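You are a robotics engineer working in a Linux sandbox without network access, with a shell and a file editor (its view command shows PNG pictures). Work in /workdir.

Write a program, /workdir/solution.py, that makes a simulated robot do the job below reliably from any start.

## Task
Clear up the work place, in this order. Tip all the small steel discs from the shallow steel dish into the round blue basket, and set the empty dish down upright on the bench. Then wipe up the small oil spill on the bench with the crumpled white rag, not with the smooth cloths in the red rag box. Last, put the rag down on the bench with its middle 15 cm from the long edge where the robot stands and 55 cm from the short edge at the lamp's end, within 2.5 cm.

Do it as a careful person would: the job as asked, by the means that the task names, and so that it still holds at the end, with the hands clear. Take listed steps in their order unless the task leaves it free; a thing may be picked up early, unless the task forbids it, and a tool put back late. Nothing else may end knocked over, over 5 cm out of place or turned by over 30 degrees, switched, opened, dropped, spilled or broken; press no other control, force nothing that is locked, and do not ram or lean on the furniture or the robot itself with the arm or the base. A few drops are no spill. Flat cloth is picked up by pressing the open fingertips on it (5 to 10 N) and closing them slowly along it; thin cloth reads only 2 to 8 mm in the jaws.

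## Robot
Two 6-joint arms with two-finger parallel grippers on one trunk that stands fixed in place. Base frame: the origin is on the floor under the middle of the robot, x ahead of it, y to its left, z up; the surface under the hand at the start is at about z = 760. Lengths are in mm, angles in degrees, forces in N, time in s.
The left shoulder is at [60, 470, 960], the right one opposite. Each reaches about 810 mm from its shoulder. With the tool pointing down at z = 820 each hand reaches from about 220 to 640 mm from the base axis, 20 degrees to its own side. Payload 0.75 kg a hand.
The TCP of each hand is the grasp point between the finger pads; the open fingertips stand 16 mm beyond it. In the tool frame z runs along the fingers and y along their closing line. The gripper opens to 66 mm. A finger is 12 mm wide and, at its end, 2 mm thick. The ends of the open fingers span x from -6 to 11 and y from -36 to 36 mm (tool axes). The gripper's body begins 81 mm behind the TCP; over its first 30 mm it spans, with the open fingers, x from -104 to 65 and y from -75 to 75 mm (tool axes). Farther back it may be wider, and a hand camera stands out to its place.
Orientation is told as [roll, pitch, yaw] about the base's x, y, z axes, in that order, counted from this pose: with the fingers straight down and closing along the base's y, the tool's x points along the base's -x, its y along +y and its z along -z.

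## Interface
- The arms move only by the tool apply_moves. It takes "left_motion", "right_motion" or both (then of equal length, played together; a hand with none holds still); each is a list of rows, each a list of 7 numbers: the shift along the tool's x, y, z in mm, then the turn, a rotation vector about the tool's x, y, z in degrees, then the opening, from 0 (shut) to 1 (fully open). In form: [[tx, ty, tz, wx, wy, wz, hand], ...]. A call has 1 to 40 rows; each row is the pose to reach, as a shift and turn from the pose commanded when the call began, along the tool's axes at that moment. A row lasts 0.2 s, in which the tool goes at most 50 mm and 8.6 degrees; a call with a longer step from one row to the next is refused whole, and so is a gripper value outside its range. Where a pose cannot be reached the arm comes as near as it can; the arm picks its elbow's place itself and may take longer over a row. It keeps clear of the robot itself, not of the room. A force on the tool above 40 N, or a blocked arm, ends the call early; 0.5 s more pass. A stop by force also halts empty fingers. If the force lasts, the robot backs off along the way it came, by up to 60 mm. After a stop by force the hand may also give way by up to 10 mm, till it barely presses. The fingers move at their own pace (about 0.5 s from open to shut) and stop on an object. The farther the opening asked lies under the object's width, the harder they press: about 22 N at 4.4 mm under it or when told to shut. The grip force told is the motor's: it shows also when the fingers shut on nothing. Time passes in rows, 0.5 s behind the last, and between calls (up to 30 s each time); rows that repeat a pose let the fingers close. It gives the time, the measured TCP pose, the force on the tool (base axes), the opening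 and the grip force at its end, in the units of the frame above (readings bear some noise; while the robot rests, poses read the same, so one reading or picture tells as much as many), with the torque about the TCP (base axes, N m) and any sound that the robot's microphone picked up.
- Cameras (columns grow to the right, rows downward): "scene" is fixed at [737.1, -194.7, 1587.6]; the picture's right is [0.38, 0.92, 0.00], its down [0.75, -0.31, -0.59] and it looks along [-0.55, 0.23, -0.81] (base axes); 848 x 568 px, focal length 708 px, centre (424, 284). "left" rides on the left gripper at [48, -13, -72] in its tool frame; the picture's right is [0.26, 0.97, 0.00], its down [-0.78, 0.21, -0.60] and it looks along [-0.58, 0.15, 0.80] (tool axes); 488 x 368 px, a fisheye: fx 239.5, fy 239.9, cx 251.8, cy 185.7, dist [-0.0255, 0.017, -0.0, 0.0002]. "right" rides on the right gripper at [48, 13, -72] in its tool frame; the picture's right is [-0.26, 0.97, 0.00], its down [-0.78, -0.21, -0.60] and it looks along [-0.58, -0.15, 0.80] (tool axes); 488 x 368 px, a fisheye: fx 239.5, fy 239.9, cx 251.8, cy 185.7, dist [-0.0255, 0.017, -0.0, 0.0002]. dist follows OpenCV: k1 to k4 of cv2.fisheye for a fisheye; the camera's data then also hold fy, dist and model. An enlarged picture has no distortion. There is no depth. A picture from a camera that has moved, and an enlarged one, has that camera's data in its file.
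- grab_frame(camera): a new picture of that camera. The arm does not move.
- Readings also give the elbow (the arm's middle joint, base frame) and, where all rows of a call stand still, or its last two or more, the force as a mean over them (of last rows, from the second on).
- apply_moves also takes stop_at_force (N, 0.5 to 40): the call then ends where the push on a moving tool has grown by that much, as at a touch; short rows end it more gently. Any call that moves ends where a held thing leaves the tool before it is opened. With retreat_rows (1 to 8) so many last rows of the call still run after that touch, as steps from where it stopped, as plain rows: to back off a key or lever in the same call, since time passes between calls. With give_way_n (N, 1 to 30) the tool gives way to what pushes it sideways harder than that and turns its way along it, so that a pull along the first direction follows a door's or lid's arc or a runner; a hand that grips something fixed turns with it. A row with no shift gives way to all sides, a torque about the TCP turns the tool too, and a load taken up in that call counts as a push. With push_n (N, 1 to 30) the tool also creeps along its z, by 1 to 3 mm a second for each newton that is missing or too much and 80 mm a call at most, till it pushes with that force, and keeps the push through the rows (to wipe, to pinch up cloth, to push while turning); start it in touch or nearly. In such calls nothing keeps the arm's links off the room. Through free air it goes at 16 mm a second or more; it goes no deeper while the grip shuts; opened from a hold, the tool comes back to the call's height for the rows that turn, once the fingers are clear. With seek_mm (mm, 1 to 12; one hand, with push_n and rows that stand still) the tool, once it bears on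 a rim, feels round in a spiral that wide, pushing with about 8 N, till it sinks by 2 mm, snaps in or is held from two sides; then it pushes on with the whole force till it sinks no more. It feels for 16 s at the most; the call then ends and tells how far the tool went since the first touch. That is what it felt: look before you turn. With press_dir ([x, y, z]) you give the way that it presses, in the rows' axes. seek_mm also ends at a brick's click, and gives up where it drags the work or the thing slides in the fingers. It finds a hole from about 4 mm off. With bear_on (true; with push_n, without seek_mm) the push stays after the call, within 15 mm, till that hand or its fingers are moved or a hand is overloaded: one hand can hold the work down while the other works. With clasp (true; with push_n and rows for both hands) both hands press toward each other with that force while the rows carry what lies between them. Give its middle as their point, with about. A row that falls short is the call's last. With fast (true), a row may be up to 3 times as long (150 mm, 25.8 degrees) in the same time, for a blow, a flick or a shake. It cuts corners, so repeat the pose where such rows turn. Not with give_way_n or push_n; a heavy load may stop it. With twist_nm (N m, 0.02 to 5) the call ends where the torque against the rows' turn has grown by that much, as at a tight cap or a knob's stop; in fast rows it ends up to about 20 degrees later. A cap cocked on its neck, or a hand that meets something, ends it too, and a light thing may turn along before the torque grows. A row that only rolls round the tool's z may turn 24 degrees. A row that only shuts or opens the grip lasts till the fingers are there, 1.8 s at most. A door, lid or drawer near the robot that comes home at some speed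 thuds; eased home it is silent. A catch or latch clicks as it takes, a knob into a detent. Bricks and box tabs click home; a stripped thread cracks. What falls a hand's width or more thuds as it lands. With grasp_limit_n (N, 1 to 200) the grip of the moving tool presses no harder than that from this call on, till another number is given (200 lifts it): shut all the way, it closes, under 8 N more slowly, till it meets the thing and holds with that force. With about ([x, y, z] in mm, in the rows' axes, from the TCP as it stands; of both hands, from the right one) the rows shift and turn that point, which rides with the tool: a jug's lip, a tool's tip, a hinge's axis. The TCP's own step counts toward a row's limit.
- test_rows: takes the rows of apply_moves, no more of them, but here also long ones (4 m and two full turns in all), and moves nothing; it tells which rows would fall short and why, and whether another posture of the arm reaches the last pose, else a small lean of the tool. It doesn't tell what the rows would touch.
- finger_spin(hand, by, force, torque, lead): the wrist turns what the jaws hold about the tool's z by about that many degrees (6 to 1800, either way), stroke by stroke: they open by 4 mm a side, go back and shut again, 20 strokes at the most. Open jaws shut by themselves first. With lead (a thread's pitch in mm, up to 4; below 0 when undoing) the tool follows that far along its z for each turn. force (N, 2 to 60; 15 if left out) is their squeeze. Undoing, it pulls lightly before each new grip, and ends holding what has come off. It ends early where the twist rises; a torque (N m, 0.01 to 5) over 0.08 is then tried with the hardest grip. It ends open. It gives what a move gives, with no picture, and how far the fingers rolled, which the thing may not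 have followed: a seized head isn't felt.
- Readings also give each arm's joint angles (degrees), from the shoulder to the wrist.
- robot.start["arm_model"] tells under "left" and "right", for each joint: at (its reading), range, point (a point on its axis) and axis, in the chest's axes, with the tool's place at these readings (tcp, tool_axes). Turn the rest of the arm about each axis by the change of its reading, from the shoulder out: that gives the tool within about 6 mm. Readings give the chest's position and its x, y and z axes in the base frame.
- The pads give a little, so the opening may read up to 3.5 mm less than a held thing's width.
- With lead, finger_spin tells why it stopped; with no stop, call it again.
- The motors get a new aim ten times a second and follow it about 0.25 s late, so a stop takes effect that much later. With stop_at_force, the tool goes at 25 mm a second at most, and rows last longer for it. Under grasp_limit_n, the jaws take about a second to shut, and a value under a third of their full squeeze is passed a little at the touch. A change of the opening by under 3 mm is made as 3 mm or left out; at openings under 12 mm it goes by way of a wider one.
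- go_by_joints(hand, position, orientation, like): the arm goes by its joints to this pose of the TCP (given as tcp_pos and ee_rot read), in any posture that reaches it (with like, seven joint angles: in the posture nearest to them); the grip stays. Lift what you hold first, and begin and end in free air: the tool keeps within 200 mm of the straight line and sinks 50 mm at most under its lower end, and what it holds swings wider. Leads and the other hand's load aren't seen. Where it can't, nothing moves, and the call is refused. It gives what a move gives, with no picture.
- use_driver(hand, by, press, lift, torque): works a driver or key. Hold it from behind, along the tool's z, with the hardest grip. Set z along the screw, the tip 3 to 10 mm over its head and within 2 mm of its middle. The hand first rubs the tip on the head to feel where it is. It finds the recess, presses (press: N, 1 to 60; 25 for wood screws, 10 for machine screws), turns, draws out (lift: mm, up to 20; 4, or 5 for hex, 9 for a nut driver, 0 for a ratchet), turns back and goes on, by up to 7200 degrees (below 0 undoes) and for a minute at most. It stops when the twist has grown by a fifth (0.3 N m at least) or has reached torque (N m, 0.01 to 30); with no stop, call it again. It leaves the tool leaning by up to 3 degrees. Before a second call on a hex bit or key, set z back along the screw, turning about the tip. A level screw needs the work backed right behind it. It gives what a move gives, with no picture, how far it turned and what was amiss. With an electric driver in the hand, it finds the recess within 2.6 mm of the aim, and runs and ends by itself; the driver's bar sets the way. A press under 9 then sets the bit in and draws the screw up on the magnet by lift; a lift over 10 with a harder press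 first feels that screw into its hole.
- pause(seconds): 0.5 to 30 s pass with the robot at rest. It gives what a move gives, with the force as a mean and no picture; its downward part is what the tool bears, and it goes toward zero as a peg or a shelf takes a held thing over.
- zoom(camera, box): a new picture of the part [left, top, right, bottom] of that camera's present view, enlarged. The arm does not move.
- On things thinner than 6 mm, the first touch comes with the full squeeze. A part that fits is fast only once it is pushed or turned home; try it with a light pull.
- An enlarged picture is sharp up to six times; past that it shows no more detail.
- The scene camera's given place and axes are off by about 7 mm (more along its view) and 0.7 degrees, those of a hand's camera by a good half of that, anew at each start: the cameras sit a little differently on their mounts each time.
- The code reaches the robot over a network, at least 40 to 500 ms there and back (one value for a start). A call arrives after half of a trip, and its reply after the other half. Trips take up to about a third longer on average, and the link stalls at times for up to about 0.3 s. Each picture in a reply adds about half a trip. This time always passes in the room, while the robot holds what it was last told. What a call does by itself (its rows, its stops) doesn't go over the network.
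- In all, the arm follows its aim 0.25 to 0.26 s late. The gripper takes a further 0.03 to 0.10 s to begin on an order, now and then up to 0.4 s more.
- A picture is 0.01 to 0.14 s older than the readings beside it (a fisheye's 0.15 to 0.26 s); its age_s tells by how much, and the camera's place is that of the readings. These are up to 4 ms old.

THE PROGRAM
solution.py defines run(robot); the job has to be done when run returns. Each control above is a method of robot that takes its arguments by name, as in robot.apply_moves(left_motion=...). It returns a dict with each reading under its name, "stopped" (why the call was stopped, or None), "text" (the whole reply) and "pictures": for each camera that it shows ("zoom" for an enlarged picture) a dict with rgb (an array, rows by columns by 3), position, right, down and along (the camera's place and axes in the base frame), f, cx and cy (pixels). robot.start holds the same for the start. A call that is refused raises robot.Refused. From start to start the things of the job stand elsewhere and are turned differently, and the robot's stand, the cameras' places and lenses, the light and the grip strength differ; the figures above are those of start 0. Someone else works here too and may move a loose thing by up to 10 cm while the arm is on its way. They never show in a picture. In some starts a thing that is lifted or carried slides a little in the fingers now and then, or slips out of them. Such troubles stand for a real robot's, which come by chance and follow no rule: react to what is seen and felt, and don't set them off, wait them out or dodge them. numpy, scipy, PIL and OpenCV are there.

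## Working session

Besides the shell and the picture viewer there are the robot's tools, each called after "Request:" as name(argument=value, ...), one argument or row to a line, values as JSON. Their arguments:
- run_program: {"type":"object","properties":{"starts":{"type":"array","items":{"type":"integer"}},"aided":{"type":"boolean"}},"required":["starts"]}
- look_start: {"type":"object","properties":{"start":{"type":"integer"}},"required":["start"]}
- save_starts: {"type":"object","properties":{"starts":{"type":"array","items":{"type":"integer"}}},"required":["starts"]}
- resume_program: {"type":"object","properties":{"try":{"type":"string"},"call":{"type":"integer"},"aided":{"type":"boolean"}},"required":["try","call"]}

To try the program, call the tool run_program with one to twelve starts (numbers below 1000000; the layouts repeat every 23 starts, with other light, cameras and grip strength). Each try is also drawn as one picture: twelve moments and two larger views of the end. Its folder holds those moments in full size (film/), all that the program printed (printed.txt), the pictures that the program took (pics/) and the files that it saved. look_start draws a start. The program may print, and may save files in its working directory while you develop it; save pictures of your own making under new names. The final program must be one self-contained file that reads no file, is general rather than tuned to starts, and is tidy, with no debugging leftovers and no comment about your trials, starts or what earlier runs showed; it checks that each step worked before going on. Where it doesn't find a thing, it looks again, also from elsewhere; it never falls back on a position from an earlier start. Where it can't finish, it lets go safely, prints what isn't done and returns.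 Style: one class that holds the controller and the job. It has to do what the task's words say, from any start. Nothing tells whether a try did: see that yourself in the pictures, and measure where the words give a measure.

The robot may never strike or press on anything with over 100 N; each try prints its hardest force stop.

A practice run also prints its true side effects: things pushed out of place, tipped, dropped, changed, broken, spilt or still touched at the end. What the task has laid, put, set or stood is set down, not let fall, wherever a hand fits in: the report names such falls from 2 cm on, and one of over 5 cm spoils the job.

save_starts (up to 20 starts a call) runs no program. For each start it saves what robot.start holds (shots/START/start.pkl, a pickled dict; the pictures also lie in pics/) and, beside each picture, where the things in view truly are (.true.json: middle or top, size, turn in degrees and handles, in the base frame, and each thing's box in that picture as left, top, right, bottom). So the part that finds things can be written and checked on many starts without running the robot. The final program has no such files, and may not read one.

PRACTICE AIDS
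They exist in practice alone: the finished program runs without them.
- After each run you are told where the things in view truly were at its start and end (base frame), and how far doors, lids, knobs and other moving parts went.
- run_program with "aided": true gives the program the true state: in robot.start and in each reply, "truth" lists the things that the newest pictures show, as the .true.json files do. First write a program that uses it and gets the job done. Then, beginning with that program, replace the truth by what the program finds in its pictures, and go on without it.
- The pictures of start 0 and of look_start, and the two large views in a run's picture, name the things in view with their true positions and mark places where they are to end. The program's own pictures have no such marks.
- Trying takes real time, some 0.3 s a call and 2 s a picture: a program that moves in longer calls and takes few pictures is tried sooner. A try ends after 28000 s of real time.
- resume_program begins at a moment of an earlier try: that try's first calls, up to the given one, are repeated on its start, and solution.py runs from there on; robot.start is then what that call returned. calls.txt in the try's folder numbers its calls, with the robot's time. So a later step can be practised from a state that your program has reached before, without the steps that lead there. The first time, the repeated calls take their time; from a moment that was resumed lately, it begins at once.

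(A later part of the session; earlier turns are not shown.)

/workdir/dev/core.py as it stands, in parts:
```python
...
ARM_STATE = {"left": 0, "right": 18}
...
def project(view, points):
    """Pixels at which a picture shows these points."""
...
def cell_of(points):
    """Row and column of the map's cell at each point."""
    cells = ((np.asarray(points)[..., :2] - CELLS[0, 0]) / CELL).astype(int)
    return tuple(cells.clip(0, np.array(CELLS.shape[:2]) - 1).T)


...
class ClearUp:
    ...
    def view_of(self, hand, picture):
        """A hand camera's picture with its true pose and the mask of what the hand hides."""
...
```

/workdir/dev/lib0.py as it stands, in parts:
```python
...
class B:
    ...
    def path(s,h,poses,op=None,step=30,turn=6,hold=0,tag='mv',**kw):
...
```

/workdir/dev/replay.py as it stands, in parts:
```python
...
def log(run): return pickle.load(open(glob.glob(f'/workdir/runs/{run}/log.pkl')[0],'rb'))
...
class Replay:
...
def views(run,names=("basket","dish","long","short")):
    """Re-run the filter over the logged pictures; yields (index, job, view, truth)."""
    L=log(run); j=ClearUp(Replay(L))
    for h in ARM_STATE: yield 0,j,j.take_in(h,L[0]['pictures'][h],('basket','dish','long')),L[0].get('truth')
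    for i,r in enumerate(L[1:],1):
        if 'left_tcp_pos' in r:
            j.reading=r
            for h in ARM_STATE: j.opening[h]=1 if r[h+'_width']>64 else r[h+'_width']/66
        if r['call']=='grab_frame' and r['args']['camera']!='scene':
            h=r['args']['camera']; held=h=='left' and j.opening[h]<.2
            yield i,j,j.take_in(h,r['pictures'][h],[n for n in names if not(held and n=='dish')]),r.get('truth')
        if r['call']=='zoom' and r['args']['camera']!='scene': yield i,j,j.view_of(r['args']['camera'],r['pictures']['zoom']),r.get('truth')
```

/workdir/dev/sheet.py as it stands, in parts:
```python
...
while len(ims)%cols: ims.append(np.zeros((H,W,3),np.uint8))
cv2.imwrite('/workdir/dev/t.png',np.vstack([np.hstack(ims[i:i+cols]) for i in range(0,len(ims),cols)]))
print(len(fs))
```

Request:
run_program(
  starts=[7,11,20,28,31,32,33,34,35,36,37,38],
  aided=true,
)

```text
start 7: the program ran to its end; ended at 280 s after 116 calls; force stops 0; side effects: none; picture: runs/018_start7/film.png
truly, at the start (base frame, mm): steel sample dish middle [265.0, 200.0, 772.0], turned 116.0 degrees; blue basket middle [445.0, 40.0, 793.0], turned -90.0 degrees; sample disc middle [260.0, 211.0, 765.0], turned -147.0 degrees; sample disc middle [258.0, 190.0, 765.0], turned -147.0 degrees; sample disc middle [277.0, 199.0, 765.0], turned 178.0 degrees; sample disc middle [250.0, 229.0, 765.0], turned 151.0 degrees; sample disc middle [233.0, 207.0, 765.0], turned 123.0 degrees; sample disc middle [240.0, 179.0, 765.0], turned 162.0 degrees; sample disc middle [265.0, 167.0, 765.0], turned 165.0 degrees; sample disc middle [291.0, 180.0, 765.0], turned 122.0 degrees; sample disc middle [297.0, 208.0, 765.0], turned 122.0 degrees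; sample disc middle [279.0, 230.0, 765.0], turned -124.0 degrees; white rag middle [313.0, -197.0, 768.0], its own corners [[227.0, -219.0, 760.0], [349.0, -282.0, 760.0], [387.0, -168.0, 764.0], [282.0, -105.0, 760.0]], 76% lying open; dimmer dial middle [557.0, 136.0, 797.0], turned to 0.0 degrees (shut 0.0, open 270.0); small red box middle [594.0, -72.0, 798.0], turned -98.0 degrees; passed disc middle [451.0, -310.0, 770.0], turned -61.0 degrees
truly, at the end (base frame, mm): steel sample dish middle [417.0, 420.0, 772.0], turned 112.0 degrees; blue basket middle [445.0, 40.0, 793.0], turned -90.0 degrees; sample disc middle [457.0, 73.0, 766.0], turned -122.0 degrees; sample disc middle [455.0, 53.0, 765.0], turned 104.0 degrees; sample disc middle [438.0, 79.0, 768.0], turned -33.0 degrees; sample disc middle [478.0, 47.0, 766.0], turned 13.0 degrees; sample disc middle [475.0, 46.0, 765.0], turned -50.0 degrees; sample disc middle [456.0, 46.0, 766.0], turned -99.0 degrees; sample disc middle [436.0, 42.0, 765.0], turned 44.0 degrees; sample disc middle [435.0, 51.0, 766.0], turned -145.0 degrees; sample disc middle [423.0, 66.0, 765.0], turned 113.0 degrees; sample disc middle [443.0, 69.0, 767.0], turned 72.0 degrees; white rag middle [343.0, 274.0, 769.0], its own corners [[377.0, 229.0, 767.0], [386.0, 259.0, 760.0], [343.0, 291.0, 765.0], [306.0, 266.0, 760.0]], 26% lying open; steel disc middle [317.0, -377.0, 764.0], turned -13.0 degrees; steel disc middle [336.0, -377.0, 764.0], turned 27.0 degrees; steel disc middle [320.0, -369.0, 761.0], turned -67.0 degrees
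truly, parts that move: dimmer dial turns from 0 (shut) to 270 (open) degrees: 0 at the start, 0 to 0 on the way, 0 at the end
 real 1240 s

start 11: the program ran to its end; ended at 236 s after 116 calls; force stops 0; side effects: none; picture: runs/018_start11/film.png
truly, at the start (base frame, mm): steel sample dish middle [275.0, 154.0, 772.0], turned -166.0 degrees; blue basket middle [445.0, 40.0, 793.0], turned -90.0 degrees; sample disc middle [263.0, 151.0, 765.0], turned -69.0 degrees; sample disc middle [284.0, 145.0, 765.0], turned -69.0 degrees; sample disc middle [278.0, 166.0, 765.0], turned -104.0 degrees; sample disc middle [243.0, 146.0, 765.0], turned -131.0 degrees; sample disc middle [262.0, 124.0, 765.0], turned -159.0 degrees; sample disc middle [290.0, 125.0, 765.0], turned -119.0 degrees; sample disc middle [307.0, 148.0, 765.0], turned -116.0 degrees; sample disc middle [300.0, 175.0, 765.0], turned -160.0 degrees; sample disc middle [274.0, 187.0, 765.0], turned -160.0 degrees; sample disc middle [249.0, 174.0, 765.0], turned -46.0 degrees; green bench top top [635.0, -650.0, 760.0], turned -90.0 degrees; white rag middle [313.0, -197.0, 768.0], its own corners [[227.0, -219.0, 760.0], [349.0, -282.0, 760.0], [387.0, -168.0, 764.0], [282.0, -105.0, 760.0]], 76% lying open; dimmer dial middle [557.0, 136.0, 797.0], turned to 0.0 degrees (shut 0.0, open 270.0); lamp dimmer middle [582.0, 244.0, 794.0], turned -4.0 degrees
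truly, at the end (base frame, mm): steel sample dish middle [418.0, 434.0, 772.0], turned 179.0 degrees; blue basket middle [445.0, 40.0, 793.0], turned -90.0 degrees; sample disc middle [454.0, 47.0, 765.0], turned -153.0 degrees; sample disc middle [466.0, 64.0, 765.0], turned 10.0 degrees; sample disc middle [466.0, 57.0, 767.0], turned 26.0 degrees; sample disc middle [485.0, 61.0, 770.0], turned 132.0 degrees; sample disc middle [475.0, 33.0, 766.0], turned -19.0 degrees; sample disc middle [457.0, 45.0, 766.0], turned -137.0 degrees; sample disc middle [453.0, 78.0, 767.0], turned 159.0 degrees; sample disc middle [445.0, 60.0, 766.0], turned -36.0 degrees; sample disc middle [425.0, 66.0, 765.0], turned 179.0 degrees; sample disc middle [479.0, 43.0, 765.0], turned -29.0 degrees; white rag middle [341.0, 271.0, 773.0], its own corners [[361.0, 219.0, 760.0], [375.0, 255.0, 764.0], [315.0, 280.0, 763.0], [314.0, 269.0, 760.0]], 22% lying open; steel disc middle [316.0, -377.0, 764.0], turned -13.0 degrees; steel disc middle [320.0, -369.0, 761.0], turned -67.0 degrees; steel disc middle [336.0, -377.0, 764.0], turned 27.0 degrees
truly, parts that move: dimmer dial turns from 0 (shut) to 270 (open) degrees: 0 at the start, 0 to 0 on the way, 0 at the end
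 real 1103 s

start 20: the program ran to its end; ended at 259 s after 117 calls; force stops 0; side effects: none; picture: runs/018_start20/film.png
truly, at the start (base frame, mm): steel sample dish middle [249.0, 193.0, 772.0], turned 162.0 degrees; blue basket middle [445.0, 90.0, 793.0], turned -90.0 degrees; sample disc middle [237.0, 197.0, 765.0], turned -101.0 degrees; sample disc middle [252.0, 181.0, 765.0], turned -101.0 degrees; sample disc middle [258.0, 201.0, 765.0], turned -136.0 degrees; sample disc middle [218.0, 203.0, 765.0], turned -164.0 degrees; sample disc middle [222.0, 175.0, 765.0], turned 168.0 degrees; sample disc middle [246.0, 160.0, 765.0], turned -152.0 degrees; sample disc middle [273.0, 170.0, 765.0], turned -149.0 degrees; sample disc middle [281.0, 197.0, 765.0], turned 167.0 degrees; sample disc middle [266.0, 221.0, 765.0], turned 168.0 degrees; sample disc middle [238.0, 223.0, 765.0], turned -78.0 degrees; green bench top top [635.0, -600.0, 760.0], turned -90.0 degrees; white rag middle [313.0, -147.0, 768.0], its own corners [[227.0, -169.0, 760.0], [348.0, -232.0, 760.0], [387.0, -119.0, 764.0], [282.0, -55.0, 760.0]], 76% lying open; dimmer dial middle [557.0, 186.0, 797.0], turned to 0.0 degrees (shut 0.0, open 270.0); lamp dimmer middle [582.0, 294.0, 794.0], turned -5.0 degrees
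truly, at the end (base frame, mm): steel sample dish middle [428.0, 473.0, 772.0], turned 163.0 degrees; blue basket middle [445.0, 90.0, 793.0], turned -90.0 degrees; sample disc middle [469.0, 109.0, 766.0], turned 128.0 degrees; sample disc middle [449.0, 113.0, 766.0], turned -82.0 degrees; sample disc middle [449.0, 124.0, 768.0], turned 53.0 degrees; sample disc middle [444.0, 102.0, 765.0], turned -59.0 degrees; sample disc middle [473.0, 79.0, 765.0], turned 10.0 degrees; sample disc middle [442.0, 88.0, 766.0], turned -20.0 degrees; sample disc middle [427.0, 101.0, 766.0], turned 16.0 degrees; sample disc middle [464.0, 119.0, 767.0], turned 6.0 degrees; sample disc middle [440.0, 112.0, 768.0], turned 96.0 degrees; sample disc middle [464.0, 100.0, 765.0], turned 118.0 degrees; white rag middle [349.0, 314.0, 771.0], its own corners [[309.0, 282.0, 779.0], [386.0, 296.0, 761.0], [385.0, 321.0, 760.0], [315.0, 332.0, 760.0]], 30% lying open; steel disc middle [316.0, -327.0, 764.0], turned -13.0 degrees; steel disc middle [313.0, -340.0, 763.0], turned -11.0 degrees; steel disc middle [295.0, -351.0, 763.0], turned -57.0 degrees
truly, parts that move: dimmer dial turns from 0 (shut) to 270 (open) degrees: 0 at the start, 0 to 0 on the way, 0 at the end
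 real 1135 s

start 28: the program ran to its end; ended at 265 s after 140 calls; force stops 0; side effects: none; picture: runs/018_start28/film.png
truly, at the start (base frame, mm): steel sample dish middle [319.0, 213.0, 772.0], turned 59.0 degrees; blue basket middle [445.0, 40.0, 793.0], turned -90.0 degrees; sample disc middle [325.0, 223.0, 765.0], turned 155.0 degrees; sample disc middle [307.0, 213.0, 765.0], turned 156.0 degrees; sample disc middle [325.0, 202.0, 765.0], turned 121.0 degrees; sample disc middle [336.0, 241.0, 765.0], turned 93.0 degrees; sample disc middle [308.0, 244.0, 765.0], turned 65.0 degrees; sample disc middle [288.0, 223.0, 765.0], turned 105.0 degrees; sample disc middle [292.0, 195.0, 765.0], turned 108.0 degrees; sample disc middle [316.0, 181.0, 765.0], turned 64.0 degrees; sample disc middle [342.0, 190.0, 765.0], turned 65.0 degrees; sample disc middle [351.0, 217.0, 765.0], turned 179.0 degrees; white rag middle [313.0, -197.0, 768.0], its own corners [[227.0, -219.0, 760.0], [348.0, -282.0, 760.0], [387.0, -169.0, 764.0], [282.0, -105.0, 760.0]], 76% lying open; dimmer dial middle [557.0, 136.0, 797.0], turned to 0.0 degrees (shut 0.0, open 270.0); lamp dimmer middle [582.0, 244.0, 794.0], turned -5.0 degrees; passed disc middle [450.0, -310.0, 770.0], turned -61.0 degrees
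truly, at the end (base frame, mm): steel sample dish middle [420.0, 428.0, 772.0], turned 51.0 degrees; blue basket middle [445.0, 40.0, 793.0], turned -90.0 degrees; sample disc middle [448.0, 79.0, 769.0], turned 121.0 degrees; sample disc middle [473.0, 59.0, 766.0], turned 144.0 degrees; sample disc middle [429.0, 73.0, 767.0], turned -115.0 degrees; sample disc middle [446.0, 62.0, 765.0], turned -169.0 degrees; sample disc middle [455.0, 36.0, 766.0], turned -137.0 degrees; sample disc middle [459.0, 72.0, 767.0], turned 48.0 degrees; sample disc middle [480.0, 41.0, 766.0], turned -168.0 degrees; sample disc middle [453.0, 40.0, 765.0], turned -50.0 degrees; sample disc middle [436.0, 55.0, 766.0], turned -63.0 degrees; white rag middle [352.0, 272.0, 769.0], its own corners [[361.0, 218.0, 760.0], [377.0, 229.0, 760.0], [345.0, 284.0, 760.0], [313.0, 268.0, 760.0]], 23% lying open; steel disc middle [316.0, -377.0, 764.0], turned -13.0 degrees; steel disc middle [320.0, -369.0, 761.0], turned -67.0 degrees; steel disc middle [336.0, -377.0, 764.0], turned 27.0 degrees; steel disc middle [313.0, -390.0, 763.0], turned -11.0 degrees
truly, parts that move: dimmer dial turns from 0 (shut) to 270 (open) degrees: 0 at the start, 0 to 0 on the way, 0 at the end
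MISHAP empty_dish stopped in row 6 (left hand): the held thing left the tool; the commanded pose is now the measured one
 real 1139 s

start 31: the program ran to its end; ended at 244 s after 116 calls; force stops 0; side effects: none; picture: runs/018_start31/film.png
truly, at the start (base frame, mm): steel sample dish middle [286.0, 165.0, 772.0], turned 83.0 degrees; blue basket middle [445.0, 40.0, 793.0], turned -90.0 degrees; sample disc middle [287.0, 177.0, 765.0], turned 180.0 degrees; sample disc middle [275.0, 160.0, 765.0], turned -180.0 degrees; sample disc middle [296.0, 158.0, 765.0], turned 145.0 degrees; sample disc middle [290.0, 197.0, 765.0], turned 117.0 degrees; sample disc middle [263.0, 188.0, 765.0], turned 90.0 degrees; sample disc middle [254.0, 162.0, 765.0], turned 129.0 degrees; sample disc middle [268.0, 138.0, 765.0], turned 132.0 degrees; sample disc middle [297.0, 134.0, 765.0], turned 89.0 degrees; sample disc middle [317.0, 154.0, 765.0], turned 89.0 degrees; sample disc middle [314.0, 182.0, 765.0], turned -157.0 degrees; white rag middle [313.0, -197.0, 768.0], its own corners [[227.0, -219.0, 760.0], [349.0, -282.0, 760.0], [387.0, -168.0, 764.0], [282.0, -105.0, 760.0]], 76% lying open; dimmer dial middle [557.0, 136.0, 797.0], turned to 0.0 degrees (shut 0.0, open 270.0); lamp dimmer middle [582.0, 244.0, 794.0], turned -4.0 degrees; small red box middle [594.0, -72.0, 798.0], turned -98.0 degrees
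truly, at the end (base frame, mm): steel sample dish middle [417.0, 435.0, 772.0], turned 75.0 degrees; blue basket middle [445.0, 40.0, 793.0], turned -90.0 degrees; sample disc middle [470.0, 58.0, 766.0], turned -71.0 degrees; sample disc middle [479.0, 40.0, 765.0], turned 43.0 degrees; sample disc middle [470.0, 66.0, 765.0], turned 44.0 degrees; sample disc middle [419.0, 62.0, 765.0], turned 87.0 degrees; sample disc middle [460.0, 45.0, 765.0], turned 92.0 degrees; sample disc middle [456.0, 73.0, 768.0], turned 120.0 degrees; sample disc middle [447.0, 32.0, 766.0], turned -156.0 degrees; sample disc middle [442.0, 74.0, 765.0], turned 134.0 degrees; sample disc middle [448.0, 66.0, 766.0], turned -110.0 degrees; sample disc middle [436.0, 51.0, 765.0], turned -126.0 degrees; white rag middle [352.0, 282.0, 767.0], its own corners [[381.0, 231.0, 760.0], [381.0, 291.0, 762.0], [356.0, 310.0, 760.0], [305.0, 291.0, 760.0]], 31% lying open; steel disc middle [316.0, -377.0, 764.0], turned -13.0 degrees; steel disc middle [336.0, -377.0, 764.0], turned 27.0 degrees; steel disc middle [320.0, -369.0, 761.0], turned -67.0 degrees
truly, parts that move: dimmer dial turns from 0 (shut) to 270 (open) degrees: 0 at the start, 0 to 0 on the way, 0 at the end
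 real 1152 s

start 32: the program ran to its end; ended at 254 s after 116 calls; force stops 0; side effects: none; picture: runs/018_start32/film.png
truly, at the start (base frame, mm): steel sample dish middle [374.0, 263.0, 772.0], turned -146.0 degrees; blue basket middle [495.0, 90.0, 793.0], turned -90.0 degrees; sample disc middle [364.0, 256.0, 765.0], turned -50.0 degrees; sample disc middle [385.0, 257.0, 765.0], turned -49.0 degrees; sample disc middle [373.0, 275.0, 765.0], turned -84.0 degrees; sample disc middle [347.0, 245.0, 765.0], turned -112.0 degrees; sample disc middle [371.0, 230.0, 765.0], turned -140.0 degrees; sample disc middle [398.0, 240.0, 765.0], turned -100.0 degrees; sample disc middle [406.0, 267.0, 765.0], turned -97.0 degrees; sample disc middle [391.0, 291.0, 765.0], turned -141.0 degrees; sample disc middle [362.0, 293.0, 765.0], turned -140.0 degrees; sample disc middle [343.0, 273.0, 765.0], turned -26.0 degrees; green bench top top [685.0, -600.0, 760.0], turned -90.0 degrees; white rag middle [363.0, -147.0, 768.0], its own corners [[277.0, -169.0, 760.0], [398.0, -232.0, 760.0], [437.0, -119.0, 764.0], [332.0, -55.0, 760.0]], 76% lying open; steel disc middle [370.0, -319.0, 761.0], turned -67.0 degrees; steel disc middle [366.0, -327.0, 764.0], turned -14.0 degrees
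truly, at the end (base frame, mm): steel sample dish middle [465.0, 477.0, 772.0], turned -154.0 degrees; blue basket middle [495.0, 90.0, 793.0], turned -90.0 degrees; sample disc middle [536.0, 112.0, 771.0], turned -84.0 degrees; sample disc middle [503.0, 123.0, 765.0], turned -101.0 degrees; sample disc middle [512.0, 120.0, 766.0], turned 66.0 degrees; sample disc middle [513.0, 108.0, 768.0], turned 143.0 degrees; sample disc middle [528.0, 89.0, 765.0], turned -81.0 degrees; sample disc middle [501.0, 93.0, 766.0], turned -148.0 degrees; sample disc middle [492.0, 104.0, 765.0], turned -19.0 degrees; sample disc middle [483.0, 122.0, 765.0], turned 81.0 degrees; sample disc middle [506.0, 125.0, 770.0], turned 159.0 degrees; sample disc middle [524.0, 112.0, 769.0], turned -177.0 degrees; green bench top top [685.0, -600.0, 760.0], turned -90.0 degrees; white rag middle [400.0, 325.0, 768.0], its own corners [[405.0, 279.0, 760.0], [422.0, 277.0, 766.0], [399.0, 326.0, 760.0], [365.0, 344.0, 760.0]], 25% lying open; steel disc middle [345.0, -351.0, 763.0], turned -57.0 degrees; steel disc middle [343.0, -365.0, 761.0], turned -53.0 degrees
truly, parts that move: dimmer dial turns from 0 (shut) to 270 (open) degrees: 0 at the start, 0 to 0 on the way, 0 at the end
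 real 1090 s

start 33: the program ran to its end; ended at 238 s after 122 calls; force stops 0; side effects: none; picture: runs/018_start33/film.png
truly, at the start (base frame, mm): steel sample dish middle [304.0, 212.0, 772.0], turned -176.0 degrees; blue basket middle [445.0, 40.0, 793.0], turned -90.0 degrees; sample disc middle [292.0, 211.0, 765.0], turned -79.0 degrees; sample disc middle [311.0, 202.0, 765.0], turned -79.0 degrees; sample disc middle [309.0, 223.0, 765.0], turned -114.0 degrees; sample disc middle [271.0, 209.0, 765.0], turned -141.0 degrees; sample disc middle [286.0, 185.0, 765.0], turned -169.0 degrees; sample disc middle [314.0, 181.0, 765.0], turned -130.0 degrees; sample disc middle [334.0, 200.0, 765.0], turned -127.0 degrees; sample disc middle [332.0, 228.0, 765.0], turned -170.0 degrees; sample disc middle [309.0, 244.0, 765.0], turned -170.0 degrees; sample disc middle [282.0, 236.0, 765.0], turned -56.0 degrees; green bench top top [635.0, -650.0, 760.0], turned -90.0 degrees; white rag middle [313.0, -197.0, 768.0], its own corners [[227.0, -219.0, 760.0], [349.0, -282.0, 760.0], [387.0, -168.0, 764.0], [282.0, -105.0, 760.0]], 76% lying open; dimmer dial middle [557.0, 136.0, 797.0], turned to 0.0 degrees (shut 0.0, open 270.0); lamp dimmer middle [582.0, 244.0, 794.0], turned -4.0 degrees
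truly, at the end (base frame, mm): steel sample dish middle [423.0, 438.0, 772.0], turned -170.0 degrees; blue basket middle [445.0, 40.0, 793.0], turned -90.0 degrees; sample disc middle [470.0, 64.0, 768.0], turned 27.0 degrees; sample disc middle [492.0, 38.0, 773.0], turned 128.0 degrees; sample disc middle [477.0, 43.0, 767.0], turned -47.0 degrees; sample disc middle [455.0, 56.0, 768.0], turned -114.0 degrees; sample disc middle [424.0, 66.0, 765.0], turned 24.0 degrees; sample disc middle [470.0, 69.0, 770.0], turned 88.0 degrees; sample disc middle [443.0, 73.0, 766.0], turned 180.0 degrees; green bench top top [635.0, -650.0, 760.0], turned -90.0 degrees; white rag middle [344.0, 282.0, 772.0], its own corners [[389.0, 232.0, 760.0], [384.0, 261.0, 760.0], [350.0, 307.0, 763.0], [325.0, 282.0, 770.0]], 23% lying open; steel disc middle [317.0, -377.0, 764.0], turned -13.0 degrees; steel disc middle [336.0, -377.0, 764.0], turned 27.0 degrees; steel disc middle [320.0, -369.0, 761.0], turned -67.0 degrees; steel disc middle [313.0, -390.0, 763.0], turned -11.0 degrees; steel disc middle [303.0, -384.0, 761.0], turned -59.0 degrees
truly, parts that move: dimmer dial turns from 0 (shut) to 270 (open) degrees: 0 at the start, 0 to 0 on the way, 0 at the end
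 real 1121 s

start 34: the program ran to its end; ended at 284 s after 132 calls; force stops 0; side effects: none; picture: runs/018_start34/film.png
truly, at the start (base frame, mm): steel sample dish middle [275.0, 154.0, 772.0], turned -166.0 degrees; blue basket middle [445.0, 40.0, 793.0], turned -90.0 degrees; sample disc middle [263.0, 151.0, 765.0], turned -69.0 degrees; sample disc middle [284.0, 145.0, 765.0], turned -69.0 degrees; sample disc middle [278.0, 166.0, 765.0], turned -104.0 degrees; sample disc middle [243.0, 146.0, 765.0], turned -131.0 degrees; sample disc middle [262.0, 124.0, 765.0], turned -159.0 degrees; sample disc middle [290.0, 125.0, 765.0], turned -119.0 degrees; sample disc middle [307.0, 148.0, 765.0], turned -116.0 degrees; sample disc middle [300.0, 175.0, 765.0], turned -160.0 degrees; sample disc middle [274.0, 187.0, 765.0], turned -160.0 degrees; sample disc middle [249.0, 174.0, 765.0], turned -46.0 degrees; white rag middle [313.0, -197.0, 768.0], its own corners [[227.0, -219.0, 760.0], [349.0, -282.0, 760.0], [387.0, -168.0, 764.0], [282.0, -105.0, 760.0]], 76% lying open; dimmer dial middle [557.0, 136.0, 797.0], turned to 0.0 degrees (shut 0.0, open 270.0); passed disc middle [451.0, -310.0, 770.0], turned -61.0 degrees; passed disc middle [429.0, -329.0, 769.0], turned 62.0 degrees
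truly, at the end (base frame, mm): steel sample dish middle [416.0, 436.0, 772.0], turned -173.0 degrees; blue basket middle [445.0, 40.0, 793.0], turned -90.0 degrees; sample disc middle [478.0, 47.0, 765.0], turned -145.0 degrees; sample disc middle [455.0, 59.0, 765.0], turned -95.0 degrees; sample disc middle [453.0, 69.0, 768.0], turned 103.0 degrees; sample disc middle [481.0, 25.0, 767.0], turned 56.0 degrees; sample disc middle [457.0, 50.0, 766.0], turned 89.0 degrees; sample disc middle [444.0, 38.0, 765.0], turned -7.0 degrees; sample disc middle [435.0, 51.0, 766.0], turned 88.0 degrees; sample disc middle [433.0, 69.0, 765.0], turned -14.0 degrees; sample disc middle [460.0, 71.0, 766.0], turned -63.0 degrees; sample disc middle [475.0, 65.0, 769.0], turned -125.0 degrees; white rag middle [347.0, 277.0, 772.0], its own corners [[334.0, 242.0, 760.0], [406.0, 264.0, 760.0], [348.0, 271.0, 763.0], [312.0, 288.0, 767.0]], 20% lying open; steel disc middle [316.0, -377.0, 764.0], turned -13.0 degrees; steel disc middle [320.0, -369.0, 761.0], turned -67.0 degrees; steel disc middle [336.0, -377.0, 764.0], turned 27.0 degrees
truly, parts that move: dimmer dial turns from 0 (shut) to 270 (open) degrees: 0 at the start, 0 to 0 on the way, 0 at the end
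 real 1219 s

start 35: the program ran to its end; ended at 317 s after 148 calls; force stops 0; side effects: none; picture: runs/018_start35/film.png
truly, at the start (base frame, mm): steel sample dish middle [388.0, 129.0, 772.0], turned 178.0 degrees; blue basket middle [545.0, 40.0, 793.0], turned -90.0 degrees; sample disc middle [376.0, 129.0, 765.0], turned -85.0 degrees; sample disc middle [394.0, 118.0, 765.0], turned -85.0 degrees; sample disc middle [394.0, 139.0, 765.0], turned -120.0 degrees; sample disc middle [355.0, 130.0, 765.0], turned -147.0 degrees; sample disc middle [367.0, 104.0, 765.0], turned -175.0 degrees; sample disc middle [394.0, 97.0, 765.0], turned -136.0 degrees; sample disc middle [417.0, 114.0, 765.0], turned -133.0 degrees; sample disc middle [418.0, 142.0, 765.0], turned -176.0 degrees; sample disc middle [396.0, 161.0, 765.0], turned -176.0 degrees; sample disc middle [368.0, 155.0, 765.0], turned -62.0 degrees; green bench top top [735.0, -650.0, 760.0], turned -90.0 degrees; white rag middle [413.0, -197.0, 768.0], its own corners [[327.0, -219.0, 760.0], [449.0, -282.0, 760.0], [487.0, -168.0, 764.0], [382.0, -105.0, 760.0]], 76% lying open
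truly, at the end (base frame, mm): steel sample dish middle [517.0, 434.0, 772.0], turned 166.0 degrees; blue basket middle [545.0, 40.0, 793.0], turned -90.0 degrees; sample disc middle [555.0, 73.0, 768.0], turned -61.0 degrees; sample disc middle [542.0, 74.0, 766.0], turned -11.0 degrees; sample disc middle [565.0, 57.0, 768.0], turned -26.0 degrees; sample disc middle [565.0, 48.0, 766.0], turned -65.0 degrees; sample disc middle [540.0, 43.0, 766.0], turned -30.0 degrees; sample disc middle [545.0, 59.0, 768.0], turned 29.0 degrees; sample disc middle [518.0, 45.0, 766.0], turned -162.0 degrees; sample disc middle [527.0, 57.0, 765.0], turned -94.0 degrees; green bench top top [735.0, -650.0, 760.0], turned -90.0 degrees; white rag middle [448.0, 261.0, 771.0], its own corners [[438.0, 254.0, 761.0], [483.0, 213.0, 760.0], [464.0, 276.0, 760.0], [418.0, 273.0, 761.0]], 20% lying open; steel disc middle [395.0, -401.0, 763.0], turned -57.0 degrees; steel disc middle [403.0, -384.0, 761.0], turned -59.0 degrees; steel disc middle [416.0, -377.0, 764.0], turned -13.0 degrees; steel disc middle [413.0, -390.0, 763.0], turned -11.0 degrees
truly, parts that move: dimmer dial turns from 0 (shut) to 270 (open) degrees: 0 at the start, 0 to 0 on the way, 0 at the end
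 real 1246 s

start 36: the program ran to its end; ended at 235 s after 119 calls; force stops 0; side effects: none; picture: runs/018_start36/film.png
truly, at the start (base frame, mm): steel sample dish middle [260.0, 78.0, 772.0], turned 102.0 degrees; blue basket middle [445.0, 40.0, 793.0], turned -90.0 degrees; sample disc middle [257.0, 90.0, 765.0], turned -161.0 degrees; sample disc middle [251.0, 70.0, 765.0], turned -161.0 degrees; sample disc middle [272.0, 74.0, 765.0], turned 164.0 degrees; sample disc middle [253.0, 110.0, 765.0], turned 137.0 degrees; sample disc middle [231.0, 92.0, 765.0], turned 109.0 degrees; sample disc middle [230.0, 64.0, 765.0], turned 148.0 degrees; sample disc middle [252.0, 46.0, 765.0], turned 151.0 degrees; sample disc middle [280.0, 52.0, 765.0], turned 108.0 degrees; sample disc middle [293.0, 78.0, 765.0], turned 108.0 degrees; sample disc middle [281.0, 103.0, 765.0], turned -138.0 degrees; white rag middle [313.0, -197.0, 768.0], its own corners [[227.0, -219.0, 760.0], [349.0, -282.0, 760.0], [387.0, -168.0, 764.0], [282.0, -105.0, 760.0]], 76% lying open; dimmer dial middle [557.0, 136.0, 797.0], turned to 0.0 degrees (shut 0.0, open 270.0); passed disc middle [451.0, -310.0, 770.0], turned -61.0 degrees
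truly, at the end (base frame, mm): steel sample dish middle [424.0, 437.0, 772.0], turned 98.0 degrees; blue basket middle [445.0, 40.0, 793.0], turned -90.0 degrees; sample disc middle [457.0, 57.0, 765.0], turned -111.0 degrees; sample disc middle [451.0, 74.0, 766.0], turned 9.0 degrees; sample disc middle [477.0, 55.0, 767.0], turned -104.0 degrees; sample disc middle [488.0, 67.0, 775.0], turned 5.0 degrees; sample disc middle [462.0, 30.0, 765.0], turned -74.0 degrees; sample disc middle [442.0, 42.0, 765.0], turned -34.0 degrees; sample disc middle [440.0, 74.0, 766.0], turned -130.0 degrees; sample disc middle [446.0, 65.0, 769.0], turned 148.0 degrees; sample disc middle [464.0, 55.0, 769.0], turned 110.0 degrees; white rag middle [342.0, 284.0, 767.0], its own corners [[363.0, 252.0, 767.0], [389.0, 261.0, 761.0], [332.0, 295.0, 765.0], [309.0, 291.0, 760.0]], 34% lying open; steel disc middle [316.0, -377.0, 764.0], turned -13.0 degrees; steel disc middle [336.0, -377.0, 764.0], turned 27.0 degrees; steel disc middle [320.0, -369.0, 761.0], turned -67.0 degrees; steel disc middle [313.0, -390.0, 763.0], turned -11.0 degrees
truly, parts that move: dimmer dial turns from 0 (shut) to 270 (open) degrees: 0 at the start, 0 to 0 on the way, 0 at the end
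 real 1095 s

start 37: the program ran to its end; ended at 217 s after 116 calls; force stops 0; side effects: none; picture: runs/018_start37/film.png
truly, at the start (base frame, mm): steel sample dish middle [338.0, 279.0, 772.0], turned -119.0 degrees; blue basket middle [445.0, 90.0, 793.0], turned -90.0 degrees; sample disc middle [332.0, 268.0, 765.0], turned -22.0 degrees; sample disc middle [350.0, 279.0, 765.0], turned -22.0 degrees; sample disc middle [332.0, 289.0, 765.0], turned -57.0 degrees; sample disc middle [322.0, 250.0, 765.0], turned -85.0 degrees; sample disc middle [351.0, 249.0, 765.0], turned -112.0 degrees; sample disc middle [369.0, 270.0, 765.0], turned -73.0 degrees; sample disc middle [365.0, 298.0, 765.0], turned -70.0 degrees; sample disc middle [340.0, 311.0, 765.0], turned -113.0 degrees; sample disc middle [314.0, 301.0, 765.0], turned -113.0 degrees; sample disc middle [306.0, 273.0, 765.0], turned 1.0 degrees; green bench top top [635.0, -600.0, 760.0], turned -90.0 degrees; white rag middle [313.0, -147.0, 768.0], its own corners [[227.0, -169.0, 760.0], [348.0, -232.0, 760.0], [387.0, -119.0, 764.0], [282.0, -55.0, 760.0]], 76% lying open; lamp dimmer middle [582.0, 294.0, 794.0], turned -5.0 degrees; passed disc middle [450.0, -260.0, 770.0], turned -61.0 degrees
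truly, at the end (base frame, mm): steel sample dish middle [417.0, 478.0, 772.0], turned -128.0 degrees; blue basket middle [445.0, 90.0, 793.0], turned -90.0 degrees; sample disc middle [479.0, 101.0, 768.0], turned -171.0 degrees; sample disc middle [453.0, 127.0, 767.0], turned -96.0 degrees; sample disc middle [463.0, 124.0, 769.0], turned 103.0 degrees; sample disc middle [476.0, 78.0, 765.0], turned -27.0 degrees; sample disc middle [459.0, 101.0, 766.0], turned 68.0 degrees; sample disc middle [446.0, 116.0, 767.0], turned -12.0 degrees; sample disc middle [436.0, 111.0, 767.0], turned -180.0 degrees; sample disc middle [476.0, 105.0, 769.0], turned -87.0 degrees; sample disc middle [482.0, 96.0, 767.0], turned -135.0 degrees; green bench top top [635.0, -600.0, 760.0], turned -90.0 degrees; white rag middle [351.0, 326.0, 767.0], its own corners [[350.0, 309.0, 761.0], [366.0, 277.0, 760.0], [371.0, 346.0, 760.0], [309.0, 323.0, 760.0]], 32% lying open; steel disc middle [316.0, -327.0, 764.0], turned -13.0 degrees; steel disc middle [313.0, -340.0, 763.0], turned -11.0 degrees; steel disc middle [316.0, -363.0, 764.0], turned -7.0 degrees
truly, parts that move: dimmer dial turns from 0 (shut) to 270 (open) degrees: 0 at the start, 0 to 0 on the way, 0 at the end
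 real 1066 s

start 38: the program ran to its end; ended at 224 s after 116 calls; force stops 0; side effects: none; picture: runs/018_start38/film.png
truly, at the start (base frame, mm): steel sample dish middle [421.0, 211.0, 772.0], turned -91.0 degrees; blue basket middle [495.0, 40.0, 793.0], turned -90.0 degrees; sample disc middle [421.0, 199.0, 765.0], turned 6.0 degrees; sample disc middle [432.0, 217.0, 765.0], turned 6.0 degrees; sample disc middle [411.0, 217.0, 765.0], turned -29.0 degrees; sample disc middle [420.0, 178.0, 765.0], turned -57.0 degrees; sample disc middle [446.0, 190.0, 765.0], turned -85.0 degrees; sample disc middle [453.0, 218.0, 765.0], turned -45.0 degrees; sample disc middle [436.0, 240.0, 765.0], turned -42.0 degrees; sample disc middle [407.0, 240.0, 765.0], turned -86.0 degrees; sample disc middle [389.0, 219.0, 765.0], turned -85.0 degrees; sample disc middle [395.0, 191.0, 765.0], turned 29.0 degrees; green bench top top [685.0, -650.0, 760.0], turned -90.0 degrees; white rag middle [363.0, -197.0, 768.0], its own corners [[277.0, -219.0, 760.0], [398.0, -282.0, 760.0], [437.0, -169.0, 764.0], [332.0, -105.0, 760.0]], 76% lying open; dimmer dial middle [607.0, 136.0, 797.0], turned to 0.0 degrees (shut 0.0, open 270.0); lamp dimmer middle [632.0, 244.0, 794.0], turned -5.0 degrees
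truly, at the end (base frame, mm): steel sample dish middle [464.0, 440.0, 772.0], turned -101.0 degrees; blue basket middle [495.0, 40.0, 793.0], turned -90.0 degrees; sample disc middle [487.0, 73.0, 766.0], turned 1.0 degrees; sample disc middle [514.0, 70.0, 767.0], turned 97.0 degrees; sample disc middle [507.0, 43.0, 766.0], turned -22.0 degrees; sample disc middle [497.0, 60.0, 765.0], turned 17.0 degrees; sample disc middle [501.0, 54.0, 768.0], turned 24.0 degrees; sample disc middle [481.0, 70.0, 767.0], turned 34.0 degrees; sample disc middle [507.0, 73.0, 768.0], turned -29.0 degrees; sample disc middle [515.0, 49.0, 766.0], turned -97.0 degrees; sample disc middle [527.0, 34.0, 765.0], turned -89.0 degrees; green bench top top [685.0, -650.0, 760.0], turned -90.0 degrees; white rag middle [399.0, 283.0, 770.0], its own corners [[385.0, 235.0, 760.0], [430.0, 255.0, 760.0], [411.0, 299.0, 760.0], [355.0, 293.0, 770.0]], 27% lying open; steel disc middle [366.0, -377.0, 764.0], turned -13.0 degrees; steel disc middle [353.0, -384.0, 761.0], turned -59.0 degrees; steel disc middle [345.0, -401.0, 763.0], turned -57.0 degrees
truly, parts that move: dimmer dial turns from 0 (shut) to 270 (open) degrees: 0 at the start, 0 to 0 on the way, 0 at the end
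 real 1068 s
```

```bash
cd /workdir && cat > dev/ev.py <<'E'
from replay import *
import sys,os,re
ims=[]
for d in sorted(glob.glob(f'/workdir/runs/{sys.argv[1]}_start*'),key=lambda p:int(p.split('start')[-1])):
    run=os.path.basename(d); L=log(run)
    T=[(i,t) for i,r in enumerate(L) for t in (r.get('truth') or [])]
    b=[t['centre'] for i,t in T if t['name']=='blue basket']; o=np.array(b[0][:2])-[445,40]
    rag=[t['centre'] for i,t in T if t['name']=='white rag'][-1]
    who=[r.get('who',[''])[0]+'<'+r.get('who',['',''])[-1] for r in L]
    n=max(sum(t['name']=='sample disc' and np.linalg.norm(np.array(t['centre'][:2])-b[-1][:2])<60 for t in (r.get('truth') or [])) for r in L)
    print(run,'rag err',np.array(rag[:2])-o-[345,270],'discs seen in basket',n,'passes',who.count('nudge<wipe'),'pinches',who.count('nudge<pinch_rag'),
      'closes',who.count('press<close_along_bench'),'fetch',who.count('travel<fetch_disc'),'looks',who.count('travel<look_down_on'),'thud',sum('thud' in r.get('text','') for r in L))
    z=[r['pictures']['zoom']['rgb'] for r in L if r['call']=='zoom'][-1]
    im=cv2.resize(z[...,::-1],(380,250)).copy(); cv2.putText(im,run,(4,240),0,.55,(0,255,255),1); ims.append(im)
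while len(ims)%4: ims.append(ims[0]*0)
cv2.imwrite('/workdir/dev/t.png',np.vstack([np.hstack(ims[i:i+4]) for i in range(0,len(ims),4)]))
E
cd dev; python3 ev.py 018; grep -v "pic#" ../runs/018_start28/log.txt | sed -n '6,40p' | cut -c1-200; cat hold.py
```

```text
018_start7 rag err [-2.  4.] discs seen in basket 10 passes 3 pinches 2 closes 2 fetch 0 looks 8 thud 1
018_start11 rag err [-4.  1.] discs seen in basket 10 passes 3 pinches 2 closes 2 fetch 0 looks 8 thud 1
018_start20 rag err [ 4. -6.] discs seen in basket 10 passes 3 pinches 2 closes 3 fetch 0 looks 8 thud 1
018_start28 rag err [7. 2.] discs seen in basket 10 passes 3 pinches 2 closes 2 fetch 0 looks 10 thud 1
018_start31 rag err [ 7. 12.] discs seen in basket 10 passes 3 pinches 2 closes 2 fetch 0 looks 8 thud 1
018_start32 rag err [5. 5.] discs seen in basket 10 passes 3 pinches 2 closes 2 fetch 0 looks 8 thud 1
018_start33 rag err [-1. 12.] discs seen in basket 10 passes 3 pinches 2 closes 2 fetch 1 looks 8 thud 1
018_start34 rag err [2. 7.] discs seen in basket 10 passes 3 pinches 3 closes 4 fetch 0 looks 9 thud 1
018_start35 rag err [ 3. -9.] discs seen in basket 10 passes 3 pinches 3 closes 4 fetch 2 looks 9 thud 1
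018_start36 rag err [-3. 14.] discs seen in basket 10 passes 3 pinches 2 closes 2 fetch 0 looks 8 thud 1
018_start37 rag err [6. 6.] discs seen in basket 10 passes 3 pinches 2 closes 2 fetch 0 looks 8 thud 1
018_start38 rag err [ 4. 13.] discs seen in basket 10 passes 3 pinches 2 closes 2 fetch 0 looks 8 thud 1
#14  16.4 [  30] travel<look_down_on      l true [291.8 222.6 920. ] read [290.6, 226.2, 920.7] F [ 12. -10.   0.] w 65.9 0.1  
#17  19.9 [  37] travel<watch_basket      r true [ 417.1 -254.8  994.6] read [408.4, -261.4, 991.2] F [-13.  -9.  -3.] w 65.9 0.2  
#20  22.6 [  43] travel<watch_basket      r true [ 469.1 -213.5  993.4] read [463.7, -216.9, 990.5] F [-17. -12.  -6.] w 65.9 0.0  
#23  25.7 [  50] travel<grasp_dish        l true [318.3 286.3 896.9] read [318.8, 288.9, 899.7] F [13. -4. -1.] w 65.9 0.0  
#24  27.6 [  52] grasp_dish<empty_dish    l true [320.7 286.1 826.1] read [323.2, 290.9, 828.8] F [ 4. -0.  7.] w 44.2 0.0  
#27  30.9 [  58] nudge<grasp_dish         l true [314.8 268.7 788.2] read [318.6, 272.5, 791.6] F [-9.  5.  6.] w 44.2 0.1  
#28  31.8 [  59] nudge<centre_over        l true [321.4 266.3 788.6] read [325.2, 270.3, 792.0] F [-11.   3.   4.] w 44.2 0.1  
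#29  33.6 [  61] press<grasp_dish         l true [320.9 265.7 785.3] read [324.8, 269.6, 788.8] F [-10.   6.  13.] w 44.2 0.1  
#30  35.5 [  66] set_jaws<grasp_dish      l true [322.7 264.8 784.7] read [326.7, 269.0, 788.2] F [-3.  3.  6.] w 1.9 33.3  
#31  37.8 [  76] pour<empty_dish          l true [316.6 267.5 875.7] read [317.4, 269.2, 879.0] F [-3.  1. -1.] w 0.0 25.1 stopped in row 6 (left hand): the held thing left the tool; the commanded pos
MISHAP empty_dish stopped in row 6 (left hand): the held thing left the tool; the commanded pose is now the measured one
#32  38.6 [  77] nudge<rise               l true [313.6 269.6 882. ] read [314.0, 270.9, 885.4] F [ -1.  -0. -10.] w 0.0 24.6  
#33  40.1 [  79] set_jaws<let_go          l true [314.3 269.6 884.1] read [314.7, 270.9, 887.4] F [ 3.  1. -8.] w 65.9 0.1  
#34  41.6 [  80] travel<look_down_on      l true [288.9 225.7 925.9] read [284.2, 229.2, 925.7] F [-9. 10. -3.] w 65.9 0.0  
#37  44.4 [  87] travel<watch_basket      r true [ 425.4 -249.   983.9] read [423.2, -255.3, 987.4] F [15. 10.  4.] w 65.9 0.0  
#40  47.5 [  92] travel<grasp_dish        l true [310.3 298.3 897.7] read [307.8, 300.8, 900.2] F [12. -4. -2.] w 65.9 0.1  
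#41  49.3 [  95] grasp_dish<empty_dish    l true [311.9 297.6 825. ] read [311.7, 302.4, 827.8] F [ 3. -2.  6.] w 44.2 0.1  
#44  52.6 [ 101] nudge<grasp_dish         l true [306.  280.5 789.9] read [307.9, 285.7, 793.4] F [-8.  5.  7.] w 44.2 0.0  
#45  53.4 [ 103] nudge<centre_over        l true [313.2 278.1 789.8] read [315.1, 283.6, 793.3] F [-11.   3.   4.] w 44.2 0.0  
#46  55.3 [ 105] press<grasp_dish         l true [312.9 277.7 785.2] read [315.0, 283.2, 788.8] F [-6.  3.  6.] w 44.2 0.0  
#47  57.1 [ 109] set_jaws<grasp_dish      l true [313.2 276.9 784.6] read [315.4, 282.4, 788.2] F [-9.  2.  5.] w 1.9 32.1  
#48  61.9 [ 142] pour<empty_dish          l true [359.4  17.2 915.7] read [363.4, 24.3, 922.4] F [ 2. -4.  3.] w 1.9 32.8  
#50  65.9 [ 168] pour<empty_dish          l true [436.1  83.2 942.1] read [452.4, 97.1, 956.8] F [-19.   7.   5.] w 1.9 33.1  heard: thud
#51  71.8 [ 178] pour<empty_dish          l true [312.6 280.3 800.1] read [314.1, 285.7, 803.5] F [5. 0. 6.] w 1.9 33.3  
#52  74.6 [ 183] set_dish_down<empty_dish l true [424.6 485.7 792.1] read [423.9, 489.0, 797.9] F [-13.  -3.  14.] w 1.9 32.9  
#53  76.5 [ 186] press<set_dish_down      l true [425.3 485.3 792. ] read [424.7, 488.7, 797.9] F [-9. -2.  9.] w 1.9 33.2  
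#54  78.3 [ 188] set_jaws<set_dish_down   l true [425.2 485.6 790.3] read [424.6, 489.0, 796.2] F [-8. -3.  4.] w 43.5 0.0  
#55  80.8 [ 192] set_dish_down<empty_dish l true [424.  516.4 910.8] read [421.8, 516.8, 916.5] F [-1. -2. -8.] w 43.5 0.1  
#56  82.2 [ 194] set_jaws<set_dish_down   l true [424.  516.8 911.9] read [421.8, 517.2, 917.6] F [ 2. -1. -8.] w 65.6 0.0  
#57  83.6 [ 195] travel<look_down_on      l true [403.6 424.5 919.4] read [396.0, 425.7, 919.5] F [16. -2. -0.] w 65.6 0.3  
#60  87.0 [ 201] travel<park              r true [ 302.6 -327.7 1043.8] read [298.9, -334.5, 1041.5] F [10.  7.  4.] w 65.9 0.2  
#61  88.6 [ 203] travel<look_down_on      l true [275.6 232.2 966.4] read [268.8, 236.8, 964.5] F [  0.   1. -10.] w 65.6 0.0  
#   strays []
#64  91.2 [ 209] travel<look_down_on      l true [273.2 238.4 971.8] read [265.8, 243.4, 971.3] F [  9. -11.   0.] w 65.6 0.0  
#   strays []
import sys,glob,os
from replay import *
for run in sorted(os.path.basename(p) for a in sys.argv[1:] for p in glob.glob(f'/workdir/runs/{a}*')):
    L=log(run); j=ClearUp(Replay(L)); out=[]; ref=None; t0=None
    for i,r in enumerate(L[1:],1):
        if r['call']!='apply_moves' or 'left_motion' not in r['args']: continue
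        j.reading=r; j.state=r['state']
        d=[t for t in r.get('truth',[]) if 'dish' in t['name']]
        heard=r['text'].count('thud')
        if r['left_width']<10 and d:
            c=(np.linalg.inv(j.tool('left'))@np.r_[d[0]['centre'],1])[:3]
            if ref is None: ref=c; t0=r['time_s']; out.append(f"| z0={c[2]:.0f} w{r['left_width']}"); continue
            out.append(f"{r['time_s']-t0:.0f}s:{c[2]-ref[2]:+.0f}/{d[0]['tilt']}"+'T'*heard+('!' if r['stopped'] else ''))
        else: ref=None
    print(run[4:],*out)
```

View /workdir/dev/t.png

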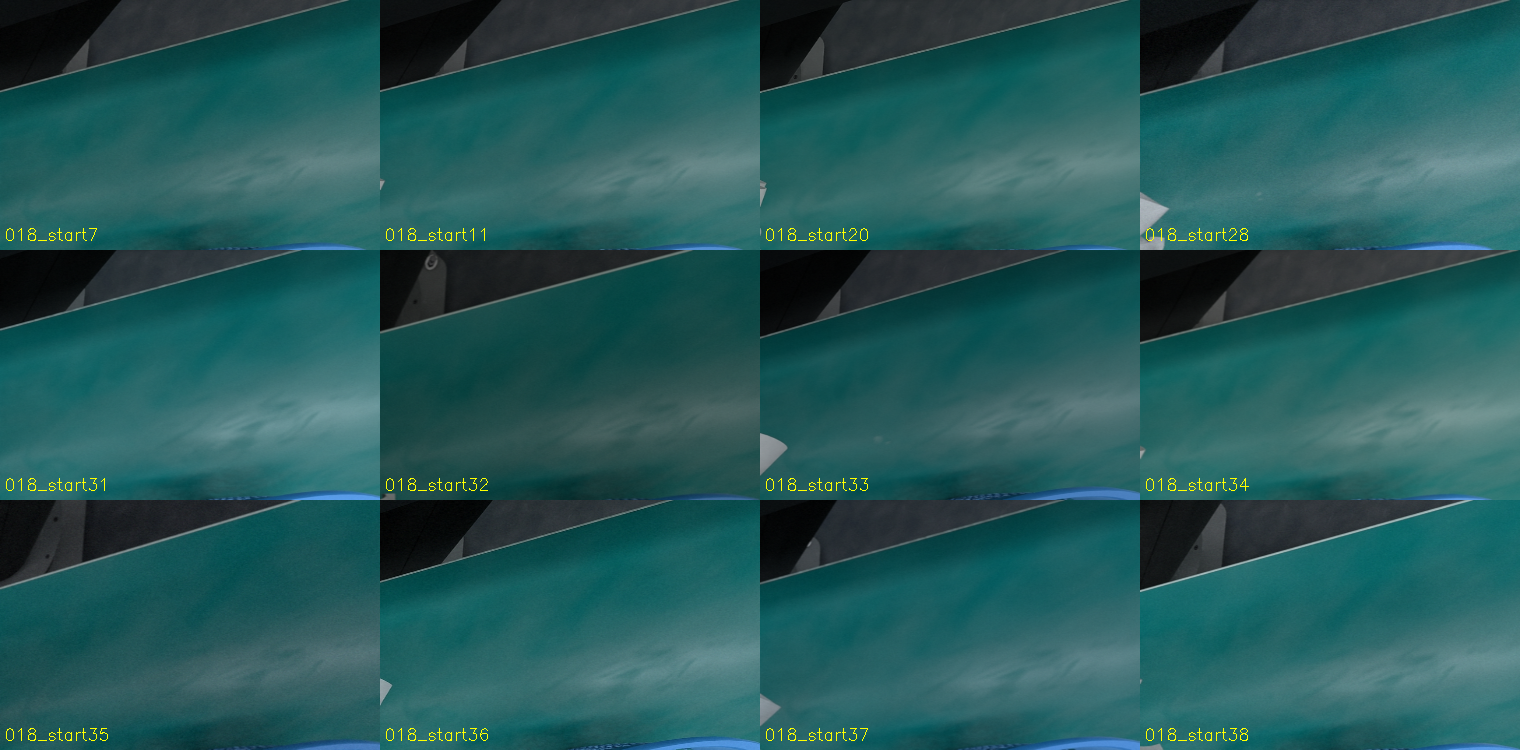

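```bash
cd /workdir/dev && cat > t_sp.py <<'E'
from replay import *
import sys
rows=[]
for run in sys.argv[1:]:
  L=log(run); j=ClearUp(Replay(L)); ims=[]
  o=np.array([t['centre'] for t in L[0]['truth'] if t['name']=='blue basket'][0][:2])-[445,40]
  r0,c0=cell_of(o+[293,-51]); sl=np.s_[r0-35:r0+35,c0-40:c0+40]
  path=[]
  for i,r in enumerate(L):
    if 'left_tcp_pos' in r: j.reading=r
    if i: j.state=r['state']
    for h in ARM_STATE: j.opening[h]=1 if j.reading[h+'_width']>64 else j.reading[h+'_width']/66
    j.mount_known={'left','right'}
    if r['call']=='zoom' or (r['call']=='grab_frame' and 'find_spill' in r['who'] and not ims):
        v=j.view_of('right',r['pictures']['zoom' if r['call']=='zoom' else 'right'])
        P=np.dstack(list(np.mgrid[-70:70:.4,-80:80:.4])+[np.zeros((350,400))])+np.r_[o+[293,-51],760]
        im=cv2.remap(v.rgb,(project(v,P)-.5).astype(np.float32),None,cv2.INTER_AREA).astype(np.float32)
        if r['call']=='zoom': im=cv2.GaussianBlur(im,(0,0),1.5); im=128+9*(im-cv2.GaussianBlur(im,(0,0),25))
        ims.append(im.clip(0,255).astype(np.uint8)[...,::-1])
  rows.append(np.hstack(ims[:3]))
cv2.imwrite('t.png',np.vstack(rows))
E
python3 t_sp.py 018_start28 018_start33 018_start36; grep -A4 "strays \[(" ../runs/018_start3[35]/log.txt | grep -E "strays|fetch" | cut -c1-200
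```

```text
../runs/018_start33/log.txt:#   strays [([272.0, -130.0], 1080)]
../runs/018_start33/log.txt-#50  78.9 [ 188] travel<fetch_disc        r true [ 270.5 -136.   901.8] read [279.7, -145.8, 897.8] F [ -8. -13.  -0.] w 66.0 0.0  
../runs/018_start33/log.txt-#51  80.4 [ 190] fetch_disc<<genexpr>     r true [ 271.8 -130.1  850.8] read [279.8, -139.7, 846.9] F [2. 3. 6.] w 66.0 0.0  
../runs/018_start35/log.txt:#   strays [([474.0, -164.0], 180)]
../runs/018_start35/log.txt-#49  90.7 [ 206] travel<fetch_disc        r true [ 471.2 -167.4  899.9] read [476.2, -190.1, 902.5] F [-17. -12.  -1.] w 65.9 0.1  
../runs/018_start35/log.txt-#50  92.5 [ 209] fetch_disc<<genexpr>     r true [ 473.3 -165.2  849.5] read [478.4, -187.8, 852.0] F [3. 2. 6.] w 65.9 0.1  
../runs/018_start35/log.txt:#   strays [([375.0, -115.0], 376)]
../runs/018_start35/log.txt-#58 103.9 [ 227] travel<fetch_disc        r true [ 375.2 -118.3  885.9] read [382.7, -138.1, 888.2] F [14. 15. -2.] w 65.9 0.0  
../runs/018_start35/log.txt-#59 105.7 [ 229] fetch_disc<<genexpr>     r true [ 375.1 -116.5  850.5] read [382.6, -136.1, 852.4] F [3. 2. 7.] w 65.9 0.1  
```

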